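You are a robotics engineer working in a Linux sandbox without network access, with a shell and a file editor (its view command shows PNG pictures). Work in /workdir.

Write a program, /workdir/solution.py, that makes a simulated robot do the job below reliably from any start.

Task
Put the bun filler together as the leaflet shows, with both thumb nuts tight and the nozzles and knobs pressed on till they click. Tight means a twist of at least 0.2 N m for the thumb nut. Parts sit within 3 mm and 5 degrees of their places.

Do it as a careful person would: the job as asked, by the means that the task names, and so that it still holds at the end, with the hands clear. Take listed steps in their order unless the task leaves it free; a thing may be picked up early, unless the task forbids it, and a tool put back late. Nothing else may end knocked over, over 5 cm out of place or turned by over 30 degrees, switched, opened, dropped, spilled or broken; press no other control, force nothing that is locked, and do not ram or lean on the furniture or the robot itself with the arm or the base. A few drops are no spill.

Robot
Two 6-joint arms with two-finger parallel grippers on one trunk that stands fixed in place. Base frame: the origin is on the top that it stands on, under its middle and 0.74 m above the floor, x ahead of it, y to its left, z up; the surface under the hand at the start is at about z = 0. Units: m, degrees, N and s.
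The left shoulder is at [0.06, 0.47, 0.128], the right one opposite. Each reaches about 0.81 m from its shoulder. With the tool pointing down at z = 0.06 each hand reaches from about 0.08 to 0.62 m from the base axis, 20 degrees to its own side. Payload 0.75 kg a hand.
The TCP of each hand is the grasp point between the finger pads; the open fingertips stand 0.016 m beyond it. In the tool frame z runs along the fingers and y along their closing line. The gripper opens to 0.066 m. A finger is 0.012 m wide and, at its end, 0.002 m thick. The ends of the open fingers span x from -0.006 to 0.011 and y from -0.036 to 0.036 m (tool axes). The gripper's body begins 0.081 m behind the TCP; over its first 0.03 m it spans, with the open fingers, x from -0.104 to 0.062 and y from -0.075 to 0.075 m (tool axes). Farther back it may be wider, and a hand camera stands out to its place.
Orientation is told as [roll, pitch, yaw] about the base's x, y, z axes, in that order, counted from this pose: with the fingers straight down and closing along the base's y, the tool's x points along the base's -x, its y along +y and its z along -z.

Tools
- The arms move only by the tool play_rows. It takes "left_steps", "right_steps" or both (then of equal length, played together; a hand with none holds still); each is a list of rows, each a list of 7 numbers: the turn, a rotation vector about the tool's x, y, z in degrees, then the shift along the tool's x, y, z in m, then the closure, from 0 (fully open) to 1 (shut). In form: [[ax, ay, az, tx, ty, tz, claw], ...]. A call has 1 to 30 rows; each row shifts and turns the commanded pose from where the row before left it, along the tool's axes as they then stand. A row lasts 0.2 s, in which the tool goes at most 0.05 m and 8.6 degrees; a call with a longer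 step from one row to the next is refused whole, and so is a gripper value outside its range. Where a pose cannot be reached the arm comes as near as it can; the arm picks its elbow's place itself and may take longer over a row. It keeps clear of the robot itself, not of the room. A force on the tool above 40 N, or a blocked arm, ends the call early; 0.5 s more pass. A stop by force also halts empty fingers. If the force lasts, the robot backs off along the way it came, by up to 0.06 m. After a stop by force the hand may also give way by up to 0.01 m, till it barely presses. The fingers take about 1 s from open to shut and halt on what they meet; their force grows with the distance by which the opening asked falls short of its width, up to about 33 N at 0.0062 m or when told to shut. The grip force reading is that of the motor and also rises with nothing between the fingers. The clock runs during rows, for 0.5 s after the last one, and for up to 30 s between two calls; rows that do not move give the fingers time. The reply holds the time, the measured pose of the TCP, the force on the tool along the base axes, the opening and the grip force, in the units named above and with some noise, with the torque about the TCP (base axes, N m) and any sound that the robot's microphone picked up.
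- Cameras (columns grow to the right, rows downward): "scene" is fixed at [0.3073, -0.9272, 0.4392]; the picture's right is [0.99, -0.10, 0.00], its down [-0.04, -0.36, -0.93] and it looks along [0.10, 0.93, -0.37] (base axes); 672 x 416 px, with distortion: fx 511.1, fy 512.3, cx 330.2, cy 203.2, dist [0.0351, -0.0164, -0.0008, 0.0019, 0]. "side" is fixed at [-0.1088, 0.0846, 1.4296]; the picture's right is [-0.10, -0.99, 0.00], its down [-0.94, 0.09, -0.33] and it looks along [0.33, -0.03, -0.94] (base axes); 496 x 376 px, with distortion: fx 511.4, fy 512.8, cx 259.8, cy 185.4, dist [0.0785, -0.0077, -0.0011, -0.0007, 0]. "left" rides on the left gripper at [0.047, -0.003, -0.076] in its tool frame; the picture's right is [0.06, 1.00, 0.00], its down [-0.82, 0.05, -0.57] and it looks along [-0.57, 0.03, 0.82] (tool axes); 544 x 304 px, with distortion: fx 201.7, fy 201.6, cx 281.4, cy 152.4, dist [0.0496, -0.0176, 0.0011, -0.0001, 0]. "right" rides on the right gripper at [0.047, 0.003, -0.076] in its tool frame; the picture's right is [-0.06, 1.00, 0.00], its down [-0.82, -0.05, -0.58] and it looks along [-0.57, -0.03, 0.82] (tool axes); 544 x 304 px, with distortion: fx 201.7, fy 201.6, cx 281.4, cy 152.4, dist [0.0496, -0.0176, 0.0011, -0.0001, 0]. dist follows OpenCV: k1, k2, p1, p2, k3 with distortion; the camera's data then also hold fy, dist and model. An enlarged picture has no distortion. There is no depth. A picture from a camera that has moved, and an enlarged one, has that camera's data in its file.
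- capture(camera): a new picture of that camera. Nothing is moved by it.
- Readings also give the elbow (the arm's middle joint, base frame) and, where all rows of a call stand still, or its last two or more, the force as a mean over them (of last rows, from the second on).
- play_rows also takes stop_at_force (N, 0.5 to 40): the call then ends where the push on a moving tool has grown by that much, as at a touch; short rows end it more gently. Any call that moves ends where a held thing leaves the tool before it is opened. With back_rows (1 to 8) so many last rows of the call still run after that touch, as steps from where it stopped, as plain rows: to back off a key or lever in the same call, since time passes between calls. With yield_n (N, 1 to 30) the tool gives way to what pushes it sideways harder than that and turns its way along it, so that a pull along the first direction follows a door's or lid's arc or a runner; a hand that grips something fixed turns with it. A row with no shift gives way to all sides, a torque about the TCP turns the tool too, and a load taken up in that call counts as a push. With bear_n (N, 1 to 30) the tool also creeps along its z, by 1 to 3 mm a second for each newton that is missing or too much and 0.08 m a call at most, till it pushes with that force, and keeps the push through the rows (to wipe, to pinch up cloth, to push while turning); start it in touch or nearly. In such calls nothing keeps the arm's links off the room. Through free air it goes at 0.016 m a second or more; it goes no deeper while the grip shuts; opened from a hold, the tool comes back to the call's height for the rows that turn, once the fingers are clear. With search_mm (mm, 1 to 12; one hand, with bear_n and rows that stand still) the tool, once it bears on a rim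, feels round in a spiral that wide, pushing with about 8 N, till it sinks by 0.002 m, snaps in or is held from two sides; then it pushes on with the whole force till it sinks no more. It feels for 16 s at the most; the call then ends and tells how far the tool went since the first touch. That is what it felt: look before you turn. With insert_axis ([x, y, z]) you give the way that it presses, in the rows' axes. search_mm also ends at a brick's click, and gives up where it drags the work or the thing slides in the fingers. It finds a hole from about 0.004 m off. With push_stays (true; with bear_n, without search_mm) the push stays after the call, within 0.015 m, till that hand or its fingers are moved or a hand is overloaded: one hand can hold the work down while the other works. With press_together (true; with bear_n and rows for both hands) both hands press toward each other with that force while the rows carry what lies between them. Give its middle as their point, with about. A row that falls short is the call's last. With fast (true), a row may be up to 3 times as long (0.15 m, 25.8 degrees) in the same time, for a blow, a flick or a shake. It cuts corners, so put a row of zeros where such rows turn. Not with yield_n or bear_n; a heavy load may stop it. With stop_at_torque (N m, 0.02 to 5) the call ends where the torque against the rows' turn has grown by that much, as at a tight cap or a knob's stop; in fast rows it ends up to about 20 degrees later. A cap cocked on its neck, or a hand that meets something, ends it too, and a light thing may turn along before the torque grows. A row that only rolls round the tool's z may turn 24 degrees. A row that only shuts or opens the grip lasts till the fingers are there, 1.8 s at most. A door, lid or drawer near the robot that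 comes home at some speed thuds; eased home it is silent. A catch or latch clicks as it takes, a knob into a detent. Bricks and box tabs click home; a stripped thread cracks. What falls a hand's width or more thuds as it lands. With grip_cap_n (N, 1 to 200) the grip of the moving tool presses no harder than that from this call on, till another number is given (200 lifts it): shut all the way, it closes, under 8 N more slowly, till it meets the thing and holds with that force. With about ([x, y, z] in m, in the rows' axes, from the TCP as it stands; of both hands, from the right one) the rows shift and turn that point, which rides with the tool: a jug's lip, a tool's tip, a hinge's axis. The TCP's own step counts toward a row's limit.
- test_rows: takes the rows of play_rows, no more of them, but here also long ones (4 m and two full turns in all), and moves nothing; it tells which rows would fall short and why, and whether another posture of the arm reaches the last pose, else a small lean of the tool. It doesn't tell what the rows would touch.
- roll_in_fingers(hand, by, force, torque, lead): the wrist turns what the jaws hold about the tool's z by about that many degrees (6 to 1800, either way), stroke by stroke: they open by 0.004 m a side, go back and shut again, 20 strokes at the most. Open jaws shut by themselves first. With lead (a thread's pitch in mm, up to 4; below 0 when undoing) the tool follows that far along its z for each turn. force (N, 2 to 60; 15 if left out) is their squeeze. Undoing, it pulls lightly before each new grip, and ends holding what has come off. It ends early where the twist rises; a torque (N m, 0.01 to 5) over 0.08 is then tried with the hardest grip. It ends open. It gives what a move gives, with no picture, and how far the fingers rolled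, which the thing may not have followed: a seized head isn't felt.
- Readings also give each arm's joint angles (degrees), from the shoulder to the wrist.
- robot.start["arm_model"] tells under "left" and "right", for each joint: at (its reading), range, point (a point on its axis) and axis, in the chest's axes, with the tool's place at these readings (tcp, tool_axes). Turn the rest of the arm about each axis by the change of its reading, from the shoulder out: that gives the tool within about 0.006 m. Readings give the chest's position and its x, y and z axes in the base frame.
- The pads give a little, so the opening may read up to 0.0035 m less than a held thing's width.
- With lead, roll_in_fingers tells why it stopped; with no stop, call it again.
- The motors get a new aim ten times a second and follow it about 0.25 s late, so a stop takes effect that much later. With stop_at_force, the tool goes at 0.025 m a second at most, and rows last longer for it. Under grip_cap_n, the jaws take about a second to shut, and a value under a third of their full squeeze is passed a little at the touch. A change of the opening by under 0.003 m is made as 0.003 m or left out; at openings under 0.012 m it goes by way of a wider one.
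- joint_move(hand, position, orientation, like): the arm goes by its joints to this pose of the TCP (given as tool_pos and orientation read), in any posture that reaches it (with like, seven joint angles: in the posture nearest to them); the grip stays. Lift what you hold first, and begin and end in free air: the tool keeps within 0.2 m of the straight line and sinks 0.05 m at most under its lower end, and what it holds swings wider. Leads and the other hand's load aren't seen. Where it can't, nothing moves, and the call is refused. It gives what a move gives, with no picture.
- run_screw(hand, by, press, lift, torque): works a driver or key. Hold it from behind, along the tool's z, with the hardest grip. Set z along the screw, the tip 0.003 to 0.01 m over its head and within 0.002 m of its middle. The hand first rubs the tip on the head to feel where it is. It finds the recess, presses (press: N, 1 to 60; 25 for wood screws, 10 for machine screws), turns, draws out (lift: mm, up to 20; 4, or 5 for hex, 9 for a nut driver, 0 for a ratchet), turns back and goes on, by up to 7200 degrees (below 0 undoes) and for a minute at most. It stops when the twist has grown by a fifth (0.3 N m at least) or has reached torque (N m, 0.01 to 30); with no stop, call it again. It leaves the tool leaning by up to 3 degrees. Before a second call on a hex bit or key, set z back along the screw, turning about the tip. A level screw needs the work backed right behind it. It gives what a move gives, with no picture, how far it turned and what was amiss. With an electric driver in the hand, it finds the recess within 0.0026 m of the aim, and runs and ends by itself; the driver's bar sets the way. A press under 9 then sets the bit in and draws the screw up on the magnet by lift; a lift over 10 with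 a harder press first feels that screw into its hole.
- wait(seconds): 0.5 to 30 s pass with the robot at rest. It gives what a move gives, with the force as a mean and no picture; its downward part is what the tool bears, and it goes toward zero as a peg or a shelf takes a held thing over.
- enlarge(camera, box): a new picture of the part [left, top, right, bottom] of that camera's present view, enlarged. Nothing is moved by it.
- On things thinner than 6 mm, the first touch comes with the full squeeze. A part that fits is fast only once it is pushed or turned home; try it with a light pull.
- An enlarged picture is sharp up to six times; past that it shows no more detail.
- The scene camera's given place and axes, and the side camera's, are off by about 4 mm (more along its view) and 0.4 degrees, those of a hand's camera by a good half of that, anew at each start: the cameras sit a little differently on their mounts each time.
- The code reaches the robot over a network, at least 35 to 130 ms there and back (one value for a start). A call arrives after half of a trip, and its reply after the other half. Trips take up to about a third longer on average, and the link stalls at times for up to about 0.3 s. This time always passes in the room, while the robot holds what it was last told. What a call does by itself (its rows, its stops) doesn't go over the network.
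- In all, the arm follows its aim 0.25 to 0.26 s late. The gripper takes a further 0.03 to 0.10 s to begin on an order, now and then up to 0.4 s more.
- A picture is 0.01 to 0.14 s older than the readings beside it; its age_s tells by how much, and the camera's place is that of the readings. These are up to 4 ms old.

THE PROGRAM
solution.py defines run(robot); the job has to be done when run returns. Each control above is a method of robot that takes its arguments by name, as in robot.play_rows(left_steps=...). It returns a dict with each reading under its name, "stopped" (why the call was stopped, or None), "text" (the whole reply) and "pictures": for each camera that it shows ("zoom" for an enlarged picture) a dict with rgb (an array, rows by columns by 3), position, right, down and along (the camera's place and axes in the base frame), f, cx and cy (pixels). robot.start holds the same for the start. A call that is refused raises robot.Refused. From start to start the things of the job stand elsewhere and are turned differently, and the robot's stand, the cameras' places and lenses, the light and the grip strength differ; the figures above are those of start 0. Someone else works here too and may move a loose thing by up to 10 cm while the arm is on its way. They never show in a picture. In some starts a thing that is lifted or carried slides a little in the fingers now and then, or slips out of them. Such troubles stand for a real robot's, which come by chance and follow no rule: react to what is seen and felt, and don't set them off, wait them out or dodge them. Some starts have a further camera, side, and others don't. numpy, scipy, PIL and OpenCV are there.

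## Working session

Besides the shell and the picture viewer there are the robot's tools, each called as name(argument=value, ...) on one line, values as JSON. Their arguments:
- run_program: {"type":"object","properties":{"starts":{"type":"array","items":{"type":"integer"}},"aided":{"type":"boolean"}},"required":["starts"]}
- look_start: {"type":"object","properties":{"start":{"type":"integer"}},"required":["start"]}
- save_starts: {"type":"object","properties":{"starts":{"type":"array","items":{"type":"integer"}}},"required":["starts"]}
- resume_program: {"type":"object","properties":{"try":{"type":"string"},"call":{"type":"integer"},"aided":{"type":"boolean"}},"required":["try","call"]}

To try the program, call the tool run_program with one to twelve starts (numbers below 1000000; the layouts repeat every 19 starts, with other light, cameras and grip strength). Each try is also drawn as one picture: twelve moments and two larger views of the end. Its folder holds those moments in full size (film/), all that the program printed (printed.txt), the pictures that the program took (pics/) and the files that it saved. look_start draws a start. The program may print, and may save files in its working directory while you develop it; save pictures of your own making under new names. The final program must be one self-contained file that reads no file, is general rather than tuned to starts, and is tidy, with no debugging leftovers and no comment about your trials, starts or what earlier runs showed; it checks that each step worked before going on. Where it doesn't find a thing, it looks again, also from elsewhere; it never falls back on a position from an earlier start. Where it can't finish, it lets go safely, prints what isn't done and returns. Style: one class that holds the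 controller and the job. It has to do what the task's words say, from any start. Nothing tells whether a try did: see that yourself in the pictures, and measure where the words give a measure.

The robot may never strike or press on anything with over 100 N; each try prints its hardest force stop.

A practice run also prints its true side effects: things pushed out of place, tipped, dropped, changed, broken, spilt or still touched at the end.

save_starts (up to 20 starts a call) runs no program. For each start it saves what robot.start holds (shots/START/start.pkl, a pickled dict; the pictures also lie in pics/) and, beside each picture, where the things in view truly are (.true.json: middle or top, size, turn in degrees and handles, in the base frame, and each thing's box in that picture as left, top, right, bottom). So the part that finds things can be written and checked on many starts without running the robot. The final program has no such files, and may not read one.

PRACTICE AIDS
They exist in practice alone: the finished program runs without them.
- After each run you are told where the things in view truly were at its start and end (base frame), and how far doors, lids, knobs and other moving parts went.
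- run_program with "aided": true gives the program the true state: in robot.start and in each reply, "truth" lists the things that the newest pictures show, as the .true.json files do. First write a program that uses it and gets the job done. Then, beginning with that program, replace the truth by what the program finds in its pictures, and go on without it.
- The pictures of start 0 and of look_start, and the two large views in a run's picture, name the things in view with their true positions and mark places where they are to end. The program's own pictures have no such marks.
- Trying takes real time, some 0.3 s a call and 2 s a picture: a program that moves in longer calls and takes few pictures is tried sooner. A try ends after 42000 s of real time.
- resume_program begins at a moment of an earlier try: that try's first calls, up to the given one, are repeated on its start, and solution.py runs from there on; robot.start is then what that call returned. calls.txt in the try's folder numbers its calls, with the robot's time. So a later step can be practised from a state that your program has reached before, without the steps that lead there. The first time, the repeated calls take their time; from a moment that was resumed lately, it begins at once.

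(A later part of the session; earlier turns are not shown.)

```bash
cd /workdir && cat src/h_handling*
```

```text
    # ------------------------------------------------------------ measuring parts

    def locate(self, hand, thing, millimetres):
        """Looks at a loose thing and corrects its pose."""
        corners = moved(thing.pose, thing.kind.frame)
        view = self.look(hand, np.vstack([corners + millimetres * MM, corners - millimetres * MM]), wide=False)
        found = self.examine(view, thing.kind, thing.pose, millimetres, self.bodies([thing]))
        if found.quality < 0.3:
            self.lose(thing, thing.pose, "is not where it was")
        thing.pose = at_rest(thing.kind, found.pose)

    def measure_hold(self, hand, view=None):
        """Corrects where the held part sits in the fingers."""
        self.check_hold(hand)
        arm, expected = self.arms[hand], self.held_pose(hand)
        kind, pads, bodies = arm.held.kind, inverse(arm.hold) @ GRIP, self.bodies()
        view = view or self.look(hand, moved(expected, kind.frame), wide=False)
        found = fit(view, kind.shapes, expected, doubt((1.2, 0.5, 1.2), (0.7, 2, 0.7), pads), bodies)
        slid = seek(view, kind.shapes, expected, doubt((3, 0.5, 4), (1, 7, 1), pads), bodies)
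        found = slid if slid.quality > found.quality + 0.06 else found
        if found.quality > 0.3:
            arm.hold = inverse(self.tool(hand)) @ found.pose

    def seated(self):
        return [thing for thing in self.things if thing.state == "seated"]

    def measure_filler(self, hand, view, near):
        """The filler's pose as this view has it, measured best near that pose on the filler."""
        arm = self.arms[hand]
        filler = BASE + [placed(thing.kind.shapes[0], thing.pose) for thing in self.seated()]
        bodies = [(thing.kind.shapes, thing.pose) for thing in self.things if thing.state == "loose"]
        bodies += [(arm.held.kind.shapes, self.held_pose(hand))] if arm.held else []
        found = seek(view, filler, self.base, doubt(2, 0.4, near), bodies)
        if found.quality < 0.3:
            shifted = seek(view, filler, self.base, doubt((8, 8, 2), (0.4, 0.4, 2), near), bodies)
            found = shifted if shifted.quality > found.quality + 0.08 else found
        if found.quality < 0.2:
            raise RuntimeError("the filler's base is not where it was")
        slip = untwist(inverse(self.base @ near) @ found.pose @ near) * (0.5, 0.5, 0, 0, 0, 0.5)
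        self.base = self.base @ near @ twist(slip) @ inverse(near)
        return found.pose

    def measure_seat(self, hand, step, view):
        """Where the step's seat is, from the filler as it stands and from the parts that lead there."""
        arm, seated, filler = self.arms[hand], self.seated(), self.measure_filler(hand, view, step.seat)
        held = [(arm.held.kind.shapes, self.held_pose(hand))] if arm.held else []
        seat, tops = pose(place=(filler @ step.seat)[:3, 3]) @ spin(Z, heading(filler)), []
        for mate in seated:
            if mate.kind.name == step.mate and length((mate.pose - step.seat)[:2, 3]) < 0.03:
                bodies = [(thing.kind.shapes, filler @ thing.pose) for thing in seated if thing is not mate]
                seen = fit(view, mate.kind.shapes, filler @ mate.pose, doubt((0.7, 0.7, 0.2), 0.5), bodies + held)
                tops.append((inverse(seat) @ seen.pose @ lift(mate.kind.height))[:2, 3])
        if tops:
            turn = np.arctan((tops[1] - tops[0])[Y] / (tops[1] - tops[0])[X]) if len(tops) == 2 else 0
            seat = seat @ shift(*np.mean(tops, 0), 0) @ spin(Z, turn)
        return seat

    def line_up(self, hand, step):
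        """Measures the held part and its seat in one picture; gives the seat."""
        corners = step.kind.frame * (1.2, 1.2, 1)
        mouth = moved(self.base @ step.seat @ lift(step.gate), step.kind.shapes[0].box * (1.2, 1.2, 0))
        view = self.look(hand, np.vstack([moved(self.held_pose(hand), corners), mouth]))
        self.measure_hold(hand, view)
        return self.measure_seat(hand, step, view)

    def placement(self, hand, thing, step):
        """Looks at a released part from aside; gives its pose against its seat."""
        kind, seat = thing.kind, self.base @ step.seat
        middle, bodies = middle_of(kind, seat), self.bodies([thing])
        reach = length(kind.shapes[0].box[0] - kind.shapes[0].box[-1]) / 2
        postures = np.vstack([self.viewpoints(hand, middle, distance + reach, (0, 15, 30), 0.025)
                              for distance in (0.13, 0.18)])

        def merit(q):
            tool = tool_at(hand, q)
            view = Record(pose=tool @ self.arms[hand].mount,
                          bodies=[([FINGER], tool @ T) for T in finger_poses(FULL_OPENING)])
            ray = view.pose[:3, 3] - middle
            return (outline(view, kind.shapes, seat, bodies)[2].sum() * length(ray[:2]) / length(ray) ** 2
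                    / (2 + np.abs(q - self.joints(hand)).max()))

        if len(postures):
            self.travel(hand, tool_at(hand, max(postures[::len(postures) // 40 + 1], key=merit)))
            self.set_opening(hand, FULL_OPENING)
        view = self.look(hand, moved(seat, kind.frame * 1.3))
        thing.state, thing.pose = "loose", seat
        filler = self.measure_filler(hand, view, step.seat)
        seat = filler @ step.seat
        bodies = [(BASE, filler)] + [(other.kind.shapes, filler @ other.pose) for other in self.seated()]
        found = fit(view, kind.shapes, seat, doubt((0.5, 0.5, 1.5), (1, 1, 0.5)), bodies)
        raised = seek(view, kind.shapes, seat @ lift(4 * MM), doubt((1, 1, 5), (3, 3, 1)), bodies)
        found = raised if raised.quality > found.quality + 0.06 else found
        if found.quality * min(colour_share(view, kind, found.pose, bodies) / 0.65, 1) < 0.3:
            self.lose(thing, seat @ shift(0.02, 0.03, 0), "is not at its seat")
        error, sight = inverse(seat) @ found.pose, unit((inverse(seat) @ view.pose)[:3, 3] - (0, 0, kind.height / 2))
        depth = middle_of(kind, error)[:2] @ sight[:2] / max(sight[:2] @ sight[:2], 0.3)
        return shift(*-sight * np.clip(depth, -6 * MM, 6 * MM)) @ error

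    # ------------------------------------------------------------ taking and leaving parts

    def check_hold(self, hand):
        arm = self.arms[hand]
        thing, opening = arm.held, self.opening(hand) + 1.3 * MM
        if opening < thing.kind.width - 4.5 * MM or "left the tool" in (self.reply["stopped"] or ""):
            arm.held = None
            self.lose(thing, self.tool(hand), "is not between the fingers")

    def grip(self, move):
        hand, thing, kind = move.hand, move.thing, move.thing.kind
        arm, grasp = self.arms[hand], inverse(thing.pose) @ move.take
        top = moved(thing.pose, kind.skin)[:, Z].max() - (move.take @ GRIP)[Z, 3]
        self.set_opening(hand, kind.width + 0.013)
        self.travel(hand, lift(top + 0.04) @ move.take)
        self.locate(hand, thing, 6)
        self.settle(hand, lift(top + 0.009) @ thing.pose @ grasp, (2, 3), 3)
        self.locate(hand, thing, 1.5)
        self.settle(hand, thing.pose @ grasp, (1.8, 1.3))
        self.set_opening(hand, 0, 2)
        hold = inverse(self.tool(hand)) @ thing.pose
        arm.hold = shift(0, -(hold @ lift(kind.grip))[Y, 3], 0) @ hold
        arm.held, arm.move, thing.state = thing, move, "held"
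        self.check_hold(hand)
        if self.opening(hand) > kind.width + 3 * MM:
            self.release(hand, thing.pose)
            self.lose(thing, thing.pose, "is not what the fingers closed on")

    def withdraw(self, hand):
        """Lifts the tool straight up, until what it holds is free of the filler."""
        arm, rise = self.arms[hand], 0.025
        for step in STEPS if arm.held else ():
            place = (inverse(self.base @ step.seat) @ self.held_pose(hand))[:3, 3]
            if step.kind is arm.held.kind and length(place[:2]) < 0.012:
                rise = max(step.over + 0.015 - place[Z], 0.01)
        self.drive(hand, self.raised(hand, self.tool(hand), self.tool(hand)[Z, 3] + rise), 0.4)

    def holding_at(self, hand, place):
        """The tool pose that has the held part at place, turned as nearly as may be as planned."""
        arm = self.arms[hand]
        turn = heading(inverse(place) @ arm.move.put @ arm.hold)
        if not arm.held.kind.turned:
            turn = np.round(turn / np.pi) * np.pi
        return place @ spin(Z, turn) @ inverse(arm.hold)

    def height(self, hand, place):
        return self.held_pose(hand)[Z, 3] - place[Z, 3]

    def release(self, hand, place):
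        """Opens the fingers and lifts them clear of the part."""
        arm = self.arms[hand]
        thing, top = arm.held, moved(self.held_pose(hand), arm.held.kind.skin)[:, Z].max()
        thing.state, thing.pose, arm.held = "loose", place, None
        self.set_opening(hand, thing.kind.width + 0.011, 2)
        self.glide(hand, lift(top + 0.02 - (self.tool(hand) @ GRIP)[Z, 3]) @ self.tool(hand))

    def put_down(self, move):
        hand = move.hand
        self.travel(hand, lift(0.02) @ self.holding_at(hand, move.place))
        self.measure_hold(hand)
        self.glide(hand, lift(-2.5 * MM) @ self.holding_at(hand, move.place), 0.2, free=False)
        self.release(hand, at_rest(move.thing.kind, self.held_pose(hand)))

    def set_aside(self, hand):
        """Puts the held part on a free place of the table."""
        move = self.arms[hand].move
        thing = move.thing
        for stance in sorted(thing.kind.stances, key=lambda T: -T[Z, Z]):
            options = [(*self.best_grasp(thing, self.site(thing.kind, place), move.hold), place)
                       for place in self.free_places(thing, stance, 8)]
            cost, put, place = min(options, key=lambda option: option[0], default=(np.inf, None, None))
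            if np.isfinite(cost):
                move.put, move.place = put, place
                return self.put_down(move)
        move.put, move.place = move.take, thing.pose
        self.put_down(move)

    # ------------------------------------------------------------ fitting parts

    def bear(self, hand, target, force):
        """Pushes down from that pose with about so many newtons."""
        ramp = np.linspace(0, force, int(force / 5) + 2)[1:]
        self.follow(hand, [joints_for(hand, target)] * len(ramp), push=ramp, rest=2)

    def ease(self, hand, target):
        self.follow(hand, [joints_for(hand, target)] * 2, push=0.5)

    def stir(self, hand, target, radius):
        """Rubs the held part round a small circle while it bears lightly on what stops it."""
        angle = np.arange(1, 13) * np.pi / 3
        radii = radius * np.minimum(np.arange(12)[::-1] / 3, 1)
        circle = shift(radii * np.cos(angle), radii * np.sin(angle), 0) @ target
        self.follow(hand, joints_for(hand, circle), push=1)

    def sink(self, hand, seat, bottom, forces):
        """Lowers the held part to a height over its seat.  False if something holds it up."""
        home, floor = self.holding_at(hand, seat), bottom + 2.5 * MM
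        for _ in range(30):
            if self.height(hand, seat) < floor:
                return True
            goal = max(self.height(hand, seat) - 0.01, bottom - 2 * MM)
            self.glide(hand, lift(goal) @ home, 0.25, free=False)
            stuck = self.height(hand, seat)
            if stuck > max(goal + 3 * MM, floor):
                self.stir(hand, lift(max(stuck - 5 * MM, bottom - 2 * MM)) @ home, 1.5 * MM)
                for force in forces:
                    if self.height(hand, seat) > max(stuck - 2.5 * MM, floor):
                        self.bear(hand, lift(stuck - MM) @ home, force)
                if self.height(hand, seat) > max(stuck - 2.5 * MM, floor):
                    return False
        return False

    def insert(self, hand, step):
        """Works the held part down onto its seat, or to the start of its thread; gives the seat."""
        kind, arm = step.kind, self.arms[hand]
        bottom = THREAD_LENGTH * (step.finish == "screw")
        self.travel(hand, lift(step.over + 0.022) @ self.holding_at(hand, self.base @ step.seat))
        seat = self.line_up(hand, step)
        if step.over > step.gate:
            self.settle(hand, lift(step.over + 6 * MM) @ self.holding_at(hand, seat), (1.8, 3), 3)
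        for attempt in range(12):
            if not self.grip_is_sound(hand):
                raise RuntimeError(f"the {kind.name} has shifted too far in the fingers")
            dx, dy, turn = self.random.normal(size=3) * min(attempt // 2, 3) * 0.4
            aim = seat @ shift(dx * MM, dy * MM, 0) @ spin(Z, 0 if kind.turned else turn * DEG)
            if self.height(hand, seat) > step.gate:
                self.settle(hand, lift(step.gate + 4 * MM) @ self.holding_at(hand, aim), (1.3, 2.5), 3)
            forces = (5,) if kind.top is None else (9, 15, 21)[:2 + (attempt > 0)]
            if not self.sink(hand, aim, bottom, forces):
                stuck = self.height(hand, seat)
                clear = step.gate + 0.012 if stuck > step.gate - 5 * MM else stuck + 5 * MM
                self.glide(hand, lift(clear) @ self.holding_at(hand, seat), free=False)
                seat = self.line_up(hand, step)
                continue
            if step.finish != "screw":
                self.push_home(hand, step, self.holding_at(hand, aim))
            return seat
        raise RuntimeError(f"the {kind.name} does not go in")

    def grip_is_sound(self, hand):
        """Whether the held part still sits in the fingers nearly as it was taken."""
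        arm = self.arms[hand]
        kind = arm.held.kind
        planned = inverse(kind.holds[arm.move.hold % len(kind.holds)]) @ lift(kind.grip)
        actual = arm.hold @ lift(kind.grip)
        return length((planned - actual)[:3, 3]) < 0.012 and planned[:3, Z] @ actual[:3, Z] > np.cos(20 * DEG)

    def push_home(self, hand, step, home):
        for force in (12, 18, 23) if step.finish == "click" else (6,) if step.kind.top is None else (16,):
            if not (self.clicked and step.finish == "click"):
                self.bear(hand, home, force)
        self.ease(hand, home)

    def press_top(self, thing, step, force):
        """Presses on a released part with the fingertips."""
        kind, site = thing.kind, self.seat_site(step)
        upright = np.argsort(kind.holds[:, Z, Z])[:9]
        cost, tool, hand = min(((*self.best_grasp(thing, site, side * len(kind.holds) + lean), hand)
                                for side, hand in enumerate(HANDS) for lean in upright), key=lambda o: o[0])
        if not np.isfinite(cost):
            raise RuntimeError(f"the {kind.name} cannot be reached from above")
        opening, height = kind.top
        touch = inverse(site.place) @ lift(height + 4 * MM - kind.grip) @ tool
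        proud = thing.pose[Z, 3] - site.place[Z, 3]
        self.set_opening(hand, opening)
        self.travel(hand, lift(kind.height - height + proud + 0.025) @ site.place @ touch)
        seat = self.measure_seat(hand, step, self.look(hand, moved(thing.pose, kind.frame * 1.5)))
        self.settle(hand, lift(kind.height - height + proud + 7 * MM) @ seat @ touch, (1.3, 2.5), 4)
        self.glide(hand, seat @ touch, 0.25, free=False)
        for push in np.linspace(10, force, 3):
            if not (self.clicked and step.finish == "click"):
                self.bear(hand, seat @ touch, push)
        self.ease(hand, seat @ touch)
        self.glide(hand, lift(kind.height - height + 0.03) @ seat @ touch)

    def stroke_range(self, hand, tool, seat, opening):
        """How far the tool may swing back and on from that pose with its fingers beside a nut."""
        angles = np.arange(-48, 49, 3) * DEG
        tools = swung(tool, seat, angles)
        blocked = np.abs(tools[:, Z, Y]) > np.sin(8 * DEG)
        for height in (0, THREAD_LENGTH):
            q = joints_for(hand, lift(height) @ tools)
            blocked |= (self.clearance(hand, q, hand_points(opening)) < 3 * MM) | (joint_room(q) < 2 * DEG)
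            blocked |= q[:, 2] < min(q[len(q) // 2, 2] - 5 * DEG, 45 * DEG)
        return (angles[blocked & (angles < -13 * DEG)].max(initial=-51 * DEG) + 3 * DEG,
                angles[blocked & (angles > 13 * DEG)].min(initial=51 * DEG) - 3 * DEG)

    def screw(self, hand, seat):
        """Runs the held nut down its stud, stroke by stroke.  True once it has twice resisted a firm twist."""
        arm, kind = self.arms[hand], self.arms[hand].held.kind
        home = pose(arm.move.put[:3, :3], (seat @ lift(kind.grip))[:3, 3]) @ inverse(ROLLING_GRIP)
        opening, rolling = kind.width + 7 * MM, -home[Z, Z] > ROLLING_LEAN
        first, last = self.stroke_range(hand, home, seat, opening)
        advance = (last - first) / (2 * np.pi) * THREAD_PITCH
        height, level, firm = np.clip(self.height(hand, seat), 0, THREAD_LENGTH), np.inf, 0
        for stroke in range(int(1.6 * THREAD_LENGTH / advance)):
            self.set_opening(hand, opening)
            if rolling and level < height + 1.5 * MM:
                self.roll(hand, first - last)
            else:
                level = max(height - MM, 0)
                self.settle(hand, swung(lift(level) @ home, seat, first), (1.5, 1.5), 3)
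            self.set_opening(hand, 0)
            self.check_hold(hand)
            push = 2 * (stroke * (last - first) < 90 * DEG)
            if rolling and not push:
                free = self.roll(hand, last - first, (20 if height > MM else 10) * DEG, stop_at_torque=TIGHT)
            else:
                angles = np.linspace(first, last, int((last - first) / (8 * DEG)) + 2)
                free = self.follow(hand, joints_for(hand, swung(lift(level) @ home, seat, angles)), push,
                                   stop_at_torque=TIGHT)
            firm = 0 if free else firm + ("torque" in self.reply["stopped"])
            if firm == 2:
                return True
            height = max(height - advance * free, 0)
            level = level if free and not push else np.inf
        return False

    def screw_again(self, hand, nut, step):
        move, seat = self.arms[hand].move, self.base @ step.seat
        move.take = lift(nut.pose[Z, 3] - seat[Z, 3]) @ move.put
        self.grip(move)
        seat = self.line_up(hand, step)
        tight = self.screw(hand, seat)
        self.release(hand, seat)
        return tight

    # ------------------------------------------------------------ the job

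    def fetch(self, step):
        """Gets a part for the step into a hand that can take it to its seat."""
        if self.last_seen is not None or any(kind is step.kind for kind in self.missing()):
            self.search()
        for _ in range(4):
            loose = [thing for thing in self.things if thing.kind is step.kind and thing.state == "loose"]
            on_filler = [thing for thing in loose if moved(thing.pose, thing.kind.skin)[:, Z].min() > 0.02]
            moves = [move for thing in on_filler or loose for move in [self.plan(thing, step)] if move]
            if not moves:
                raise RuntimeError(f"no {step.kind.name} is {'within reach' if loose else 'to be seen'}")
            move = min(moves, key=lambda option: option.cost)
            self.grip(move)
            self.withdraw(move.hand)
            self.measure_hold(move.hand)
            if move.place is None:
                return
            self.put_down(move)
        raise RuntimeError(f"the {step.kind.name} cannot be brought into a good grip")

    def left_at_seat(self, step):
        """A part that was lost over the step's seat, and so may stand there."""
        seat = self.base @ step.seat
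        if (self.last_seen is None or length(self.last_seen - seat[:2, 3]) > 0.03
                or not any(kind is step.kind for kind in self.missing())):
            return None
        self.things.append(Record(kind=step.kind, pose=seat, state="loose"))
        return self.things[-1]

    def carry_out(self, step):
        """Fits one part and makes sure that it is home: by sight, and by its click or its twist."""
        thing, tight = self.left_at_seat(step), False
        if thing is None:
            self.fetch(step)
            thing, self.clicked = self.arms[self.hand].held, False
            seat = self.insert(self.hand, step)
            tight = step.finish == "screw" and self.screw(self.hand, seat)
            self.release(self.hand, seat)
        for force in (20, 25, 29, None):
            error = self.placement(self.hand, thing, step)
            thing.pose = at_rest(thing.kind, self.base @ step.seat @ error)
            miss = middle_of(thing.kind, error) - middle_of(thing.kind, np.eye(4))
            home = length(miss[:2]) < 2.5 * MM and miss[Z] < 2.2 * MM and error[Z, Z] > np.cos(4.5 * DEG)
            if home and {"set": True, "click": self.clicked, "screw": tight}[step.finish]:
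                thing.state, thing.pose = "seated", step.seat
                return
            if force and step.finish == "screw" and miss[Z] < THREAD_LENGTH + 3 * MM:
                tight = self.screw_again(self.hand, thing, step)
            elif force and thing.kind.top is not None and miss[Z] < step.gate:
                self.press_top(thing, step, force)
            else:
                raise RuntimeError(f"the {thing.kind.name} is not home")

    def let_go(self):
        """Gets both hands empty and up."""
        for hand, arm in self.arms.items():
            if not arm.held:
                self.set_opening(hand, min(self.opening(hand) + 0.008, FULL_OPENING))
            if arm.held or self.tool(hand)[Z, 3] < 0.18:
                self.withdraw(hand)
            if arm.held:
                self.set_aside(hand)

    def persist(self, action, *arguments):
        """Tries an action until it works, putting things right after each setback."""
        for attempt in range(ATTEMPTS):
            try:
                if attempt:
                    self.let_go()
                action(*arguments)
                return True
            except (RuntimeError, self.robot.Refused) as setback:
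                print("Setback:", setback)
        return False

    def work(self):
        done = 0
        if self.persist(self.get_bearings) and self.persist(self.search):
            while done < len(STEPS) and self.persist(self.carry_out, STEPS[done]):
                done += 1
        self.persist(self.park)
        left = [step.kind.name for step in STEPS[done:]]
        print("Not fitted: " + ", ".join(left) if left else "The bun filler is put together.")

    def park(self):
        self.let_go()
        for hand in HANDS:
            self.move_clear(hand, self.home(hand))


def run(robot):
    BunFillerAssembler(robot).work()
```

```bash
cd /workdir && cat src/e_looking* src/f_searching*
```

```text
    # ------------------------------------------------------------ looking

    def enlarge(self, camera, box):
        return self.robot.enlarge(camera=camera, box=[int(round(edge)) for edge in box])["pictures"]["zoom"]

    def look(self, camera, focus=None, wide=True):
        """A view with a tile of the whole picture and one that just holds the focus points."""
        lens = self.robot.start["pictures"][camera]
        size = np.array(lens["rgb"].shape[1::-1])
        boxes = [(0, 0, *size)] if wide else []
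        if focus is not None:
            seen = moved(inverse(self.camera(camera)), focus)
            uv = seen[:, :2] / np.maximum(seen[:, 2:], 0.02) * lens["f"] + (lens["cx"], lens["cy"])
            half = np.clip((uv.max(0) - uv.min(0)) / 2 + 14, (60, 40), size / 2)
            middle = np.clip((uv.max(0) + uv.min(0)) / 2, half, size - half)
            boxes.append((*(middle - half), *(middle + half)))
        tiles = [tile_of(self.enlarge(camera, box), white_of(lens)) for box in boxes]
        fingers = [([FINGER], self.tool(hand) @ T) for hand in HANDS for T in finger_poses(self.opening(hand))]
        return Record(camera=camera, pose=self.camera(camera), tiles=tiles, bodies=fingers)

    def camera(self, camera):
        if camera in HANDS:
            return self.tool(camera) @ self.arms[camera].mount
        return camera_pose(self.robot.start["pictures"][camera])

    def viewpoints(self, hand, point, distance, tilts=(-20, 0, 15, 30), margin=0.035):
        """Clear postures from which the hand's camera sees the point, just past the fingertips."""
        tilt, turn = (a.ravel() * DEG for a in np.meshgrid(tilts, np.arange(0, 360, 15)))
        sight = self.arms[hand].mount[:3, 3] + distance * np.array([-0.27, 0, 0.96])
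        q = joints_for(hand, shift(*point) @ spin(Z, turn) @ spin(Y, -tilt) @ DOWN @ shift(*-sight))
        q = q[joint_room(q) > 4 * DEG]
        q = q[self.clearance(hand, q, hand_points(FULL_OPENING)) > margin]
        return q[tool_at(hand, q)[:, Z, 3] > 0.125]

    # ------------------------------------------------------------ calibrating

    def measure_mount(self, hand):
        """Places the hand's camera by where it sees the open fingertips."""
        arm, tool = self.arms[hand], self.tool(hand)
        view = self.look(hand, moved(tool, OPEN_FINGERTIPS[0].edges(None)[0]))
        view.bodies = []
        found = seek(view, OPEN_FINGERTIPS, tool, doubt(4, 0.2))
        if found.quality > 0.7:
            arm.mount = inverse(found.pose) @ view.pose
        return found.quality > 0.7

    def find_standing(self, views, shapes, stance, corners, turns):
        """The place on the table that most of the views agree on for a big body, or None."""
        votes = []
        for view in views:
            fits = []
            for _, T in sweep(view, shapes, spin(Z, turns) @ stance, grid(*corners, 0.01), 4)[:4]:
                eye = doubt(5, 3 if view.camera in HANDS else 0.4, inverse(T) @ view.pose)
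                fits.append(seek(view, shapes, T, eye + doubt((8, 8, 0.1), (0.05, 0.05, 3), inverse(stance))))
            found = max(fits, key=lambda f: f.quality * np.sqrt(f.extent))
            votes.append((found.quality * np.sqrt(found.extent), found.pose @ inverse(stance), found.quality))

        def support(T):
            gaps = [untwist(inverse(T) @ other) for _, other, _ in votes]
            return sum(vote[0] for vote, gap in zip(votes, gaps) if length(gap[:2]) < 0.05 and abs(gap[5]) < 0.2)

        _, T, quality = max(votes, key=lambda vote: support(vote[1]))
        return shift(*T[:2, 3], 0) @ spin(Z, heading(T)) if quality > 0.25 else None

    def calibrate(self):
        """Finds each arm's joint offsets and camera mount, and the base, from views of the base."""
        spread = np.r_[np.tile(np.r_[np.array([1, 0.7, 0.7, 2.5, 2, 2.5]) * DEG, [0.5 * MM] * 3, [0.3 * DEG] * 3], 2),
                       12 * MM, 12 * MM, 3 * DEG]
        state, covariance, sightings = np.zeros(27), np.diag(spread ** 2), []
        base, mounts = self.base, {hand: self.arms[hand].mount for hand in HANDS}

        def unpack(x, hand):
            own = x[..., 12 * HANDS.index(hand):][..., :12]
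            return (own[..., :6], GRIP @ twist(own[..., 6:]) @ inverse(GRIP) @ mounts[hand],
                    base @ shift(x[..., 24], x[..., 25], 0) @ spin(Z, x[..., 26]))

        def misfit(hand, q, seen):
            offset, mount, where = unpack(np.vstack([state, state + 1e-6 * np.eye(27)]), hand)
            miss = untwist(inverse(tool_at(hand, q + offset) @ mount @ seen) @ where)
            return miss[0], (miss[1:] - miss[0]).T / 1e-6

        for hand in HANDS:
            visited = []
            for number in range(12):
                q = self.calibration_posture(hand, number, visited)
                if q is None:
                    continue
                visited.append(q)
                self.travel(hand, tool_at(hand, q))
                view = self.look(hand, moved(self.base, BASE_FEATURES))
                q = joints_for(hand, self.read_pose(hand))
                rates = misfit(hand, q, inverse(view.pose) @ self.base)[1]
                expected = rates @ covariance @ rates.T + doubt(2, 0.5)
                found = seek(view, BASE, self.base, expected, [b for b in self.bodies() if b[0] is not BASE])
                if found.quality < 0.25 or found.extent < 300:
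                    continue
                seen = inverse(view.pose) @ found.pose
                noise = 2 * np.linalg.inv(found.information + np.eye(6)) + doubt(0.4, 0.1, inverse(seen))
                sightings.append((hand, q, seen, np.linalg.inv(noise)))
                for _ in range(5):
                    information, pull = np.diag(spread ** -2), -state / spread ** 2
                    for *sighting, weight in sightings:
                        miss, rates = misfit(*sighting)
                        weight = weight / (1 + (miss @ weight @ miss / 15 if len(sightings) > 2 else 0))
                        information, pull = information + rates.T @ weight @ rates, pull - rates.T @ weight @ miss
                    covariance = np.linalg.inv(information)
                    state = state + covariance @ pull
                for name, arm in self.arms.items():
                    arm.offset, arm.mount, self.base = unpack(state, name)
                if sum(sighting[0] == hand for sighting in sightings) >= 9:
                    break

    def calibration_posture(self, hand, number, visited):
        """A posture that sees the base and is as unlike those visited as can be."""
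        aims = moved(self.base, np.array([(0.06, 0, 0.04), (0, 0, 0.05)]))
        distances = ((0.32, 0.28), (0.26, 0.3), (0.17, 0.21, 0.25))[min(number // 2, 2)]
        q = np.vstack([self.viewpoints(hand, aim, distance) for aim in aims for distance in distances])
        if not len(q):
            return None
        weight = np.array([3, 2, 1.5, 1.5, 1.5, 0.6])
        travel = length((q - self.joints(hand)) * weight)
        novelty = np.min([length((q - other) * weight) for other in visited], 0) if visited else 0
        return q[np.argmax(novelty - 0.3 * travel)]

    def get_bearings(self):
        fixed = [camera for camera in ("scene", "side") if camera in self.robot.start["pictures"]]
        for hand in HANDS:
            self.set_opening(hand, FULL_OPENING)
            self.measure_mount(hand)
        views = [self.look(hand) for hand in HANDS]
        for hand in HANDS:
            self.move_clear(hand, self.home(hand))
        middle = np.array([(x, y, z) for x in (0.2, 0.75) for y in (-0.35, 0.4) for z in (0, 0.2)])
        views = [self.look(camera, middle, wide=False) for camera in fixed] + views
        self.base = self.find_standing(views, BASE, np.eye(4), ((0.26, -0.22), (0.54, 0.26)),
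                                       np.arange(0, 360, 6) * DEG)
        self.leaflet = self.find_standing(views, LEAFLET_BOARD, LEAFLET_LEAN, ((0.42, -0.3), (0.7, 0.3)),
                                          np.arange(-30, 31, 3) * DEG)
        self.calibrate()

    # ------------------------------------------------------------ searching

    def missing(self):
        """The kinds of which fewer parts are accounted for than the leaflet needs."""
        return [kind for kind in KINDS.values()
                if sum(thing.kind is kind for thing in self.things) < sum(step.kind is kind for step in STEPS)]

    def lose(self, thing, where, reason):
        self.things = [other for other in self.things if other is not thing]
        self.last_seen = where[:2, 3]
        raise RuntimeError(f"the {thing.kind.name} {reason}")

    def resting_spots(self, step):
        """Points on the table and on the filler's deck."""
        spots = grid(*TABLE, step)
        on_deck = BASE[0].distance(moved(inverse(self.base), spots + (0, 0, 0.02))) < 0
        spots[on_deck, Z] = DECK * MM
        return spots

    def overlooked(self, hand, q, points):
        """How well, from 0 to 1, the hand's camera sees each point from this posture."""
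        tool = tool_at(hand, q)
        camera = tool @ self.arms[hand].mount
        seen, rays = moved(inverse(camera), points), camera[:3, 3] - points
        good = np.clip((0.6 - length(rays)) / 0.22, 0, 1) * np.clip((unit(rays)[:, Z] - 0.5) / 0.25, 0, 1)
        good *= (np.abs(seen[:, :2]) < seen[:, 2:] * (1.15, 0.62)).all(1)
        fingers = [([FINGER], tool @ T) for T in finger_poses(FULL_OPENING)]
        good[good > 0] *= in_sight(camera[:3, 3], points[good > 0], fingers + self.bodies(self.things))
        return cv2.blur(good[None], (3, 1))[0] * good

    def search(self, looks=18):
        """Looks over the table, first where a part was last seen, until no part is missing."""
        cells = self.resting_spots(0.025) + (0, 0, 0.01)
        cells = cells[self.gaps(cells, self.things) > 5 * MM]
        middle, spread = (np.mean(TABLE, 0), 0.5) if self.last_seen is None else (self.last_seen, 0.11)
        wish = 0.01 + np.exp(-(length(cells[:, :2] - middle) / spread) ** 2)
        aims = grid((0.1, -0.39), (0.65, 0.45), 0.13) + (*self.random.uniform(-0.02, 0.02, 2), 0)
        options = [(hand, q) for hand in HANDS for aim in aims
                   for q in self.viewpoints(hand, aim, 0.3, (-15, 5, 25))[::3]]
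        sights = np.array([self.overlooked(hand, q, cells) for hand, q in options])
        for _ in range(looks):
            if not self.missing():
                break
            best = np.argmax(sights @ wish / [8 + np.abs(q - self.joints(hand)).max() for hand, q in options])
            hand, q = options[best]
            wish, sights[best] = wish * (1 - 0.85 * sights[best]), 0
            self.travel(hand, tool_at(hand, q))
            self.set_opening(hand, FULL_OPENING)
            self.spot(self.look(hand))
        self.last_seen = None
        corners = [moved(T, shape.box) for shapes, T in self.bodies() if shapes is not STANDS for shape in shapes]
        self.area = ConvexHull(np.vstack(corners)[:, :2] if self.area is None
                               else np.vstack([np.vstack(corners)[:, :2], self.area.points[self.area.vertices]]))

    def spot(self, view):
        """Takes a closer look at everything in a wide view that may be a missing part."""
        spots = self.resting_spots(0.004)
        rays = view.pose[:3, 3] - spots
        spots = spots[(length(rays) < 0.58) & (unit(rays)[:, Z] > 0.5)]
        colours = {kind.colour for kind in self.missing()}
        options = [guess for kind in KINDS.values() if kind.colour in colours
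                   for guess in guesses(view, kind, spots, view.bodies + self.bodies())
                   if guess.score > 0.3 and colour_share(view, kind, guess.pose) > 0.4]
        unlikely = 0.15 if self.last_seen is None else 0.04
        options.sort(key=lambda guess: unlikely * (guess.stance > 0) - guess.score)
        for guess in options[:]:
            if not self.missing() or guess.score < 0.42 + unlikely * (guess.stance > 0):
                break
            if any(guess is other for other in options) and self.may_stand(view, guess.kind, guess.pose):
                rivals = [other for other in options if length(other.middle - guess.middle) < 0.025]
                options = [other for other in options if length(other.middle - guess.middle) >= 0.025]
                self.identify(view.camera, {(other.kind.name, other.stance): other for other in rivals[::-1]}.values())

    def may_stand(self, view, kind, T):
        """Whether a part at T would be clear of all that is known, and mostly in sight."""
        points = moved(T, kind.skin[::len(kind.skin) // 60 + 1])
        return (self.gaps(points).min() > -3 * MM and self.gaps(middle_of(kind, T)[None])[0] > 3 * MM
                and in_sight(view.pose[:3, 3], points, view.bodies + self.bodies()).mean() > 0.65)

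    def identify(self, camera, rivals):
        """Notes the part that an enlarged picture shows best, if it shows any of the rivals well."""
        rivals = sorted(rivals, key=lambda guess: -guess.score)[:6]
        view = self.look(camera, np.vstack([moved(guess.pose, guess.kind.frame) for guess in rivals]), False)
        fits = [(guess, self.examine(view, guess.kind, guess.pose, 4, self.bodies())) for guess in rivals]
        guess, found = max(fits, key=lambda o: o[1].quality * o[1].extent ** 0.15 * (0.87 if o[0].stance else 1))
        if (found.quality > 0.45 and any(guess.kind is kind for kind in self.missing())
                and self.may_stand(view, guess.kind, found.pose)):
            self.things.append(Record(kind=guess.kind, pose=at_rest(guess.kind, found.pose), state="loose"))

    @staticmethod
    def examine(view, kind, T, millimetres, bodies):
        """Fits a resting part; the quality counts its colour as well as its outline."""
        found = seek(view, kind.shapes, T, table_doubt(kind, T, millimetres), bodies)
        found.quality *= min(colour_share(view, kind, found.pose, bodies) / 0.65, 1)
        return found
```

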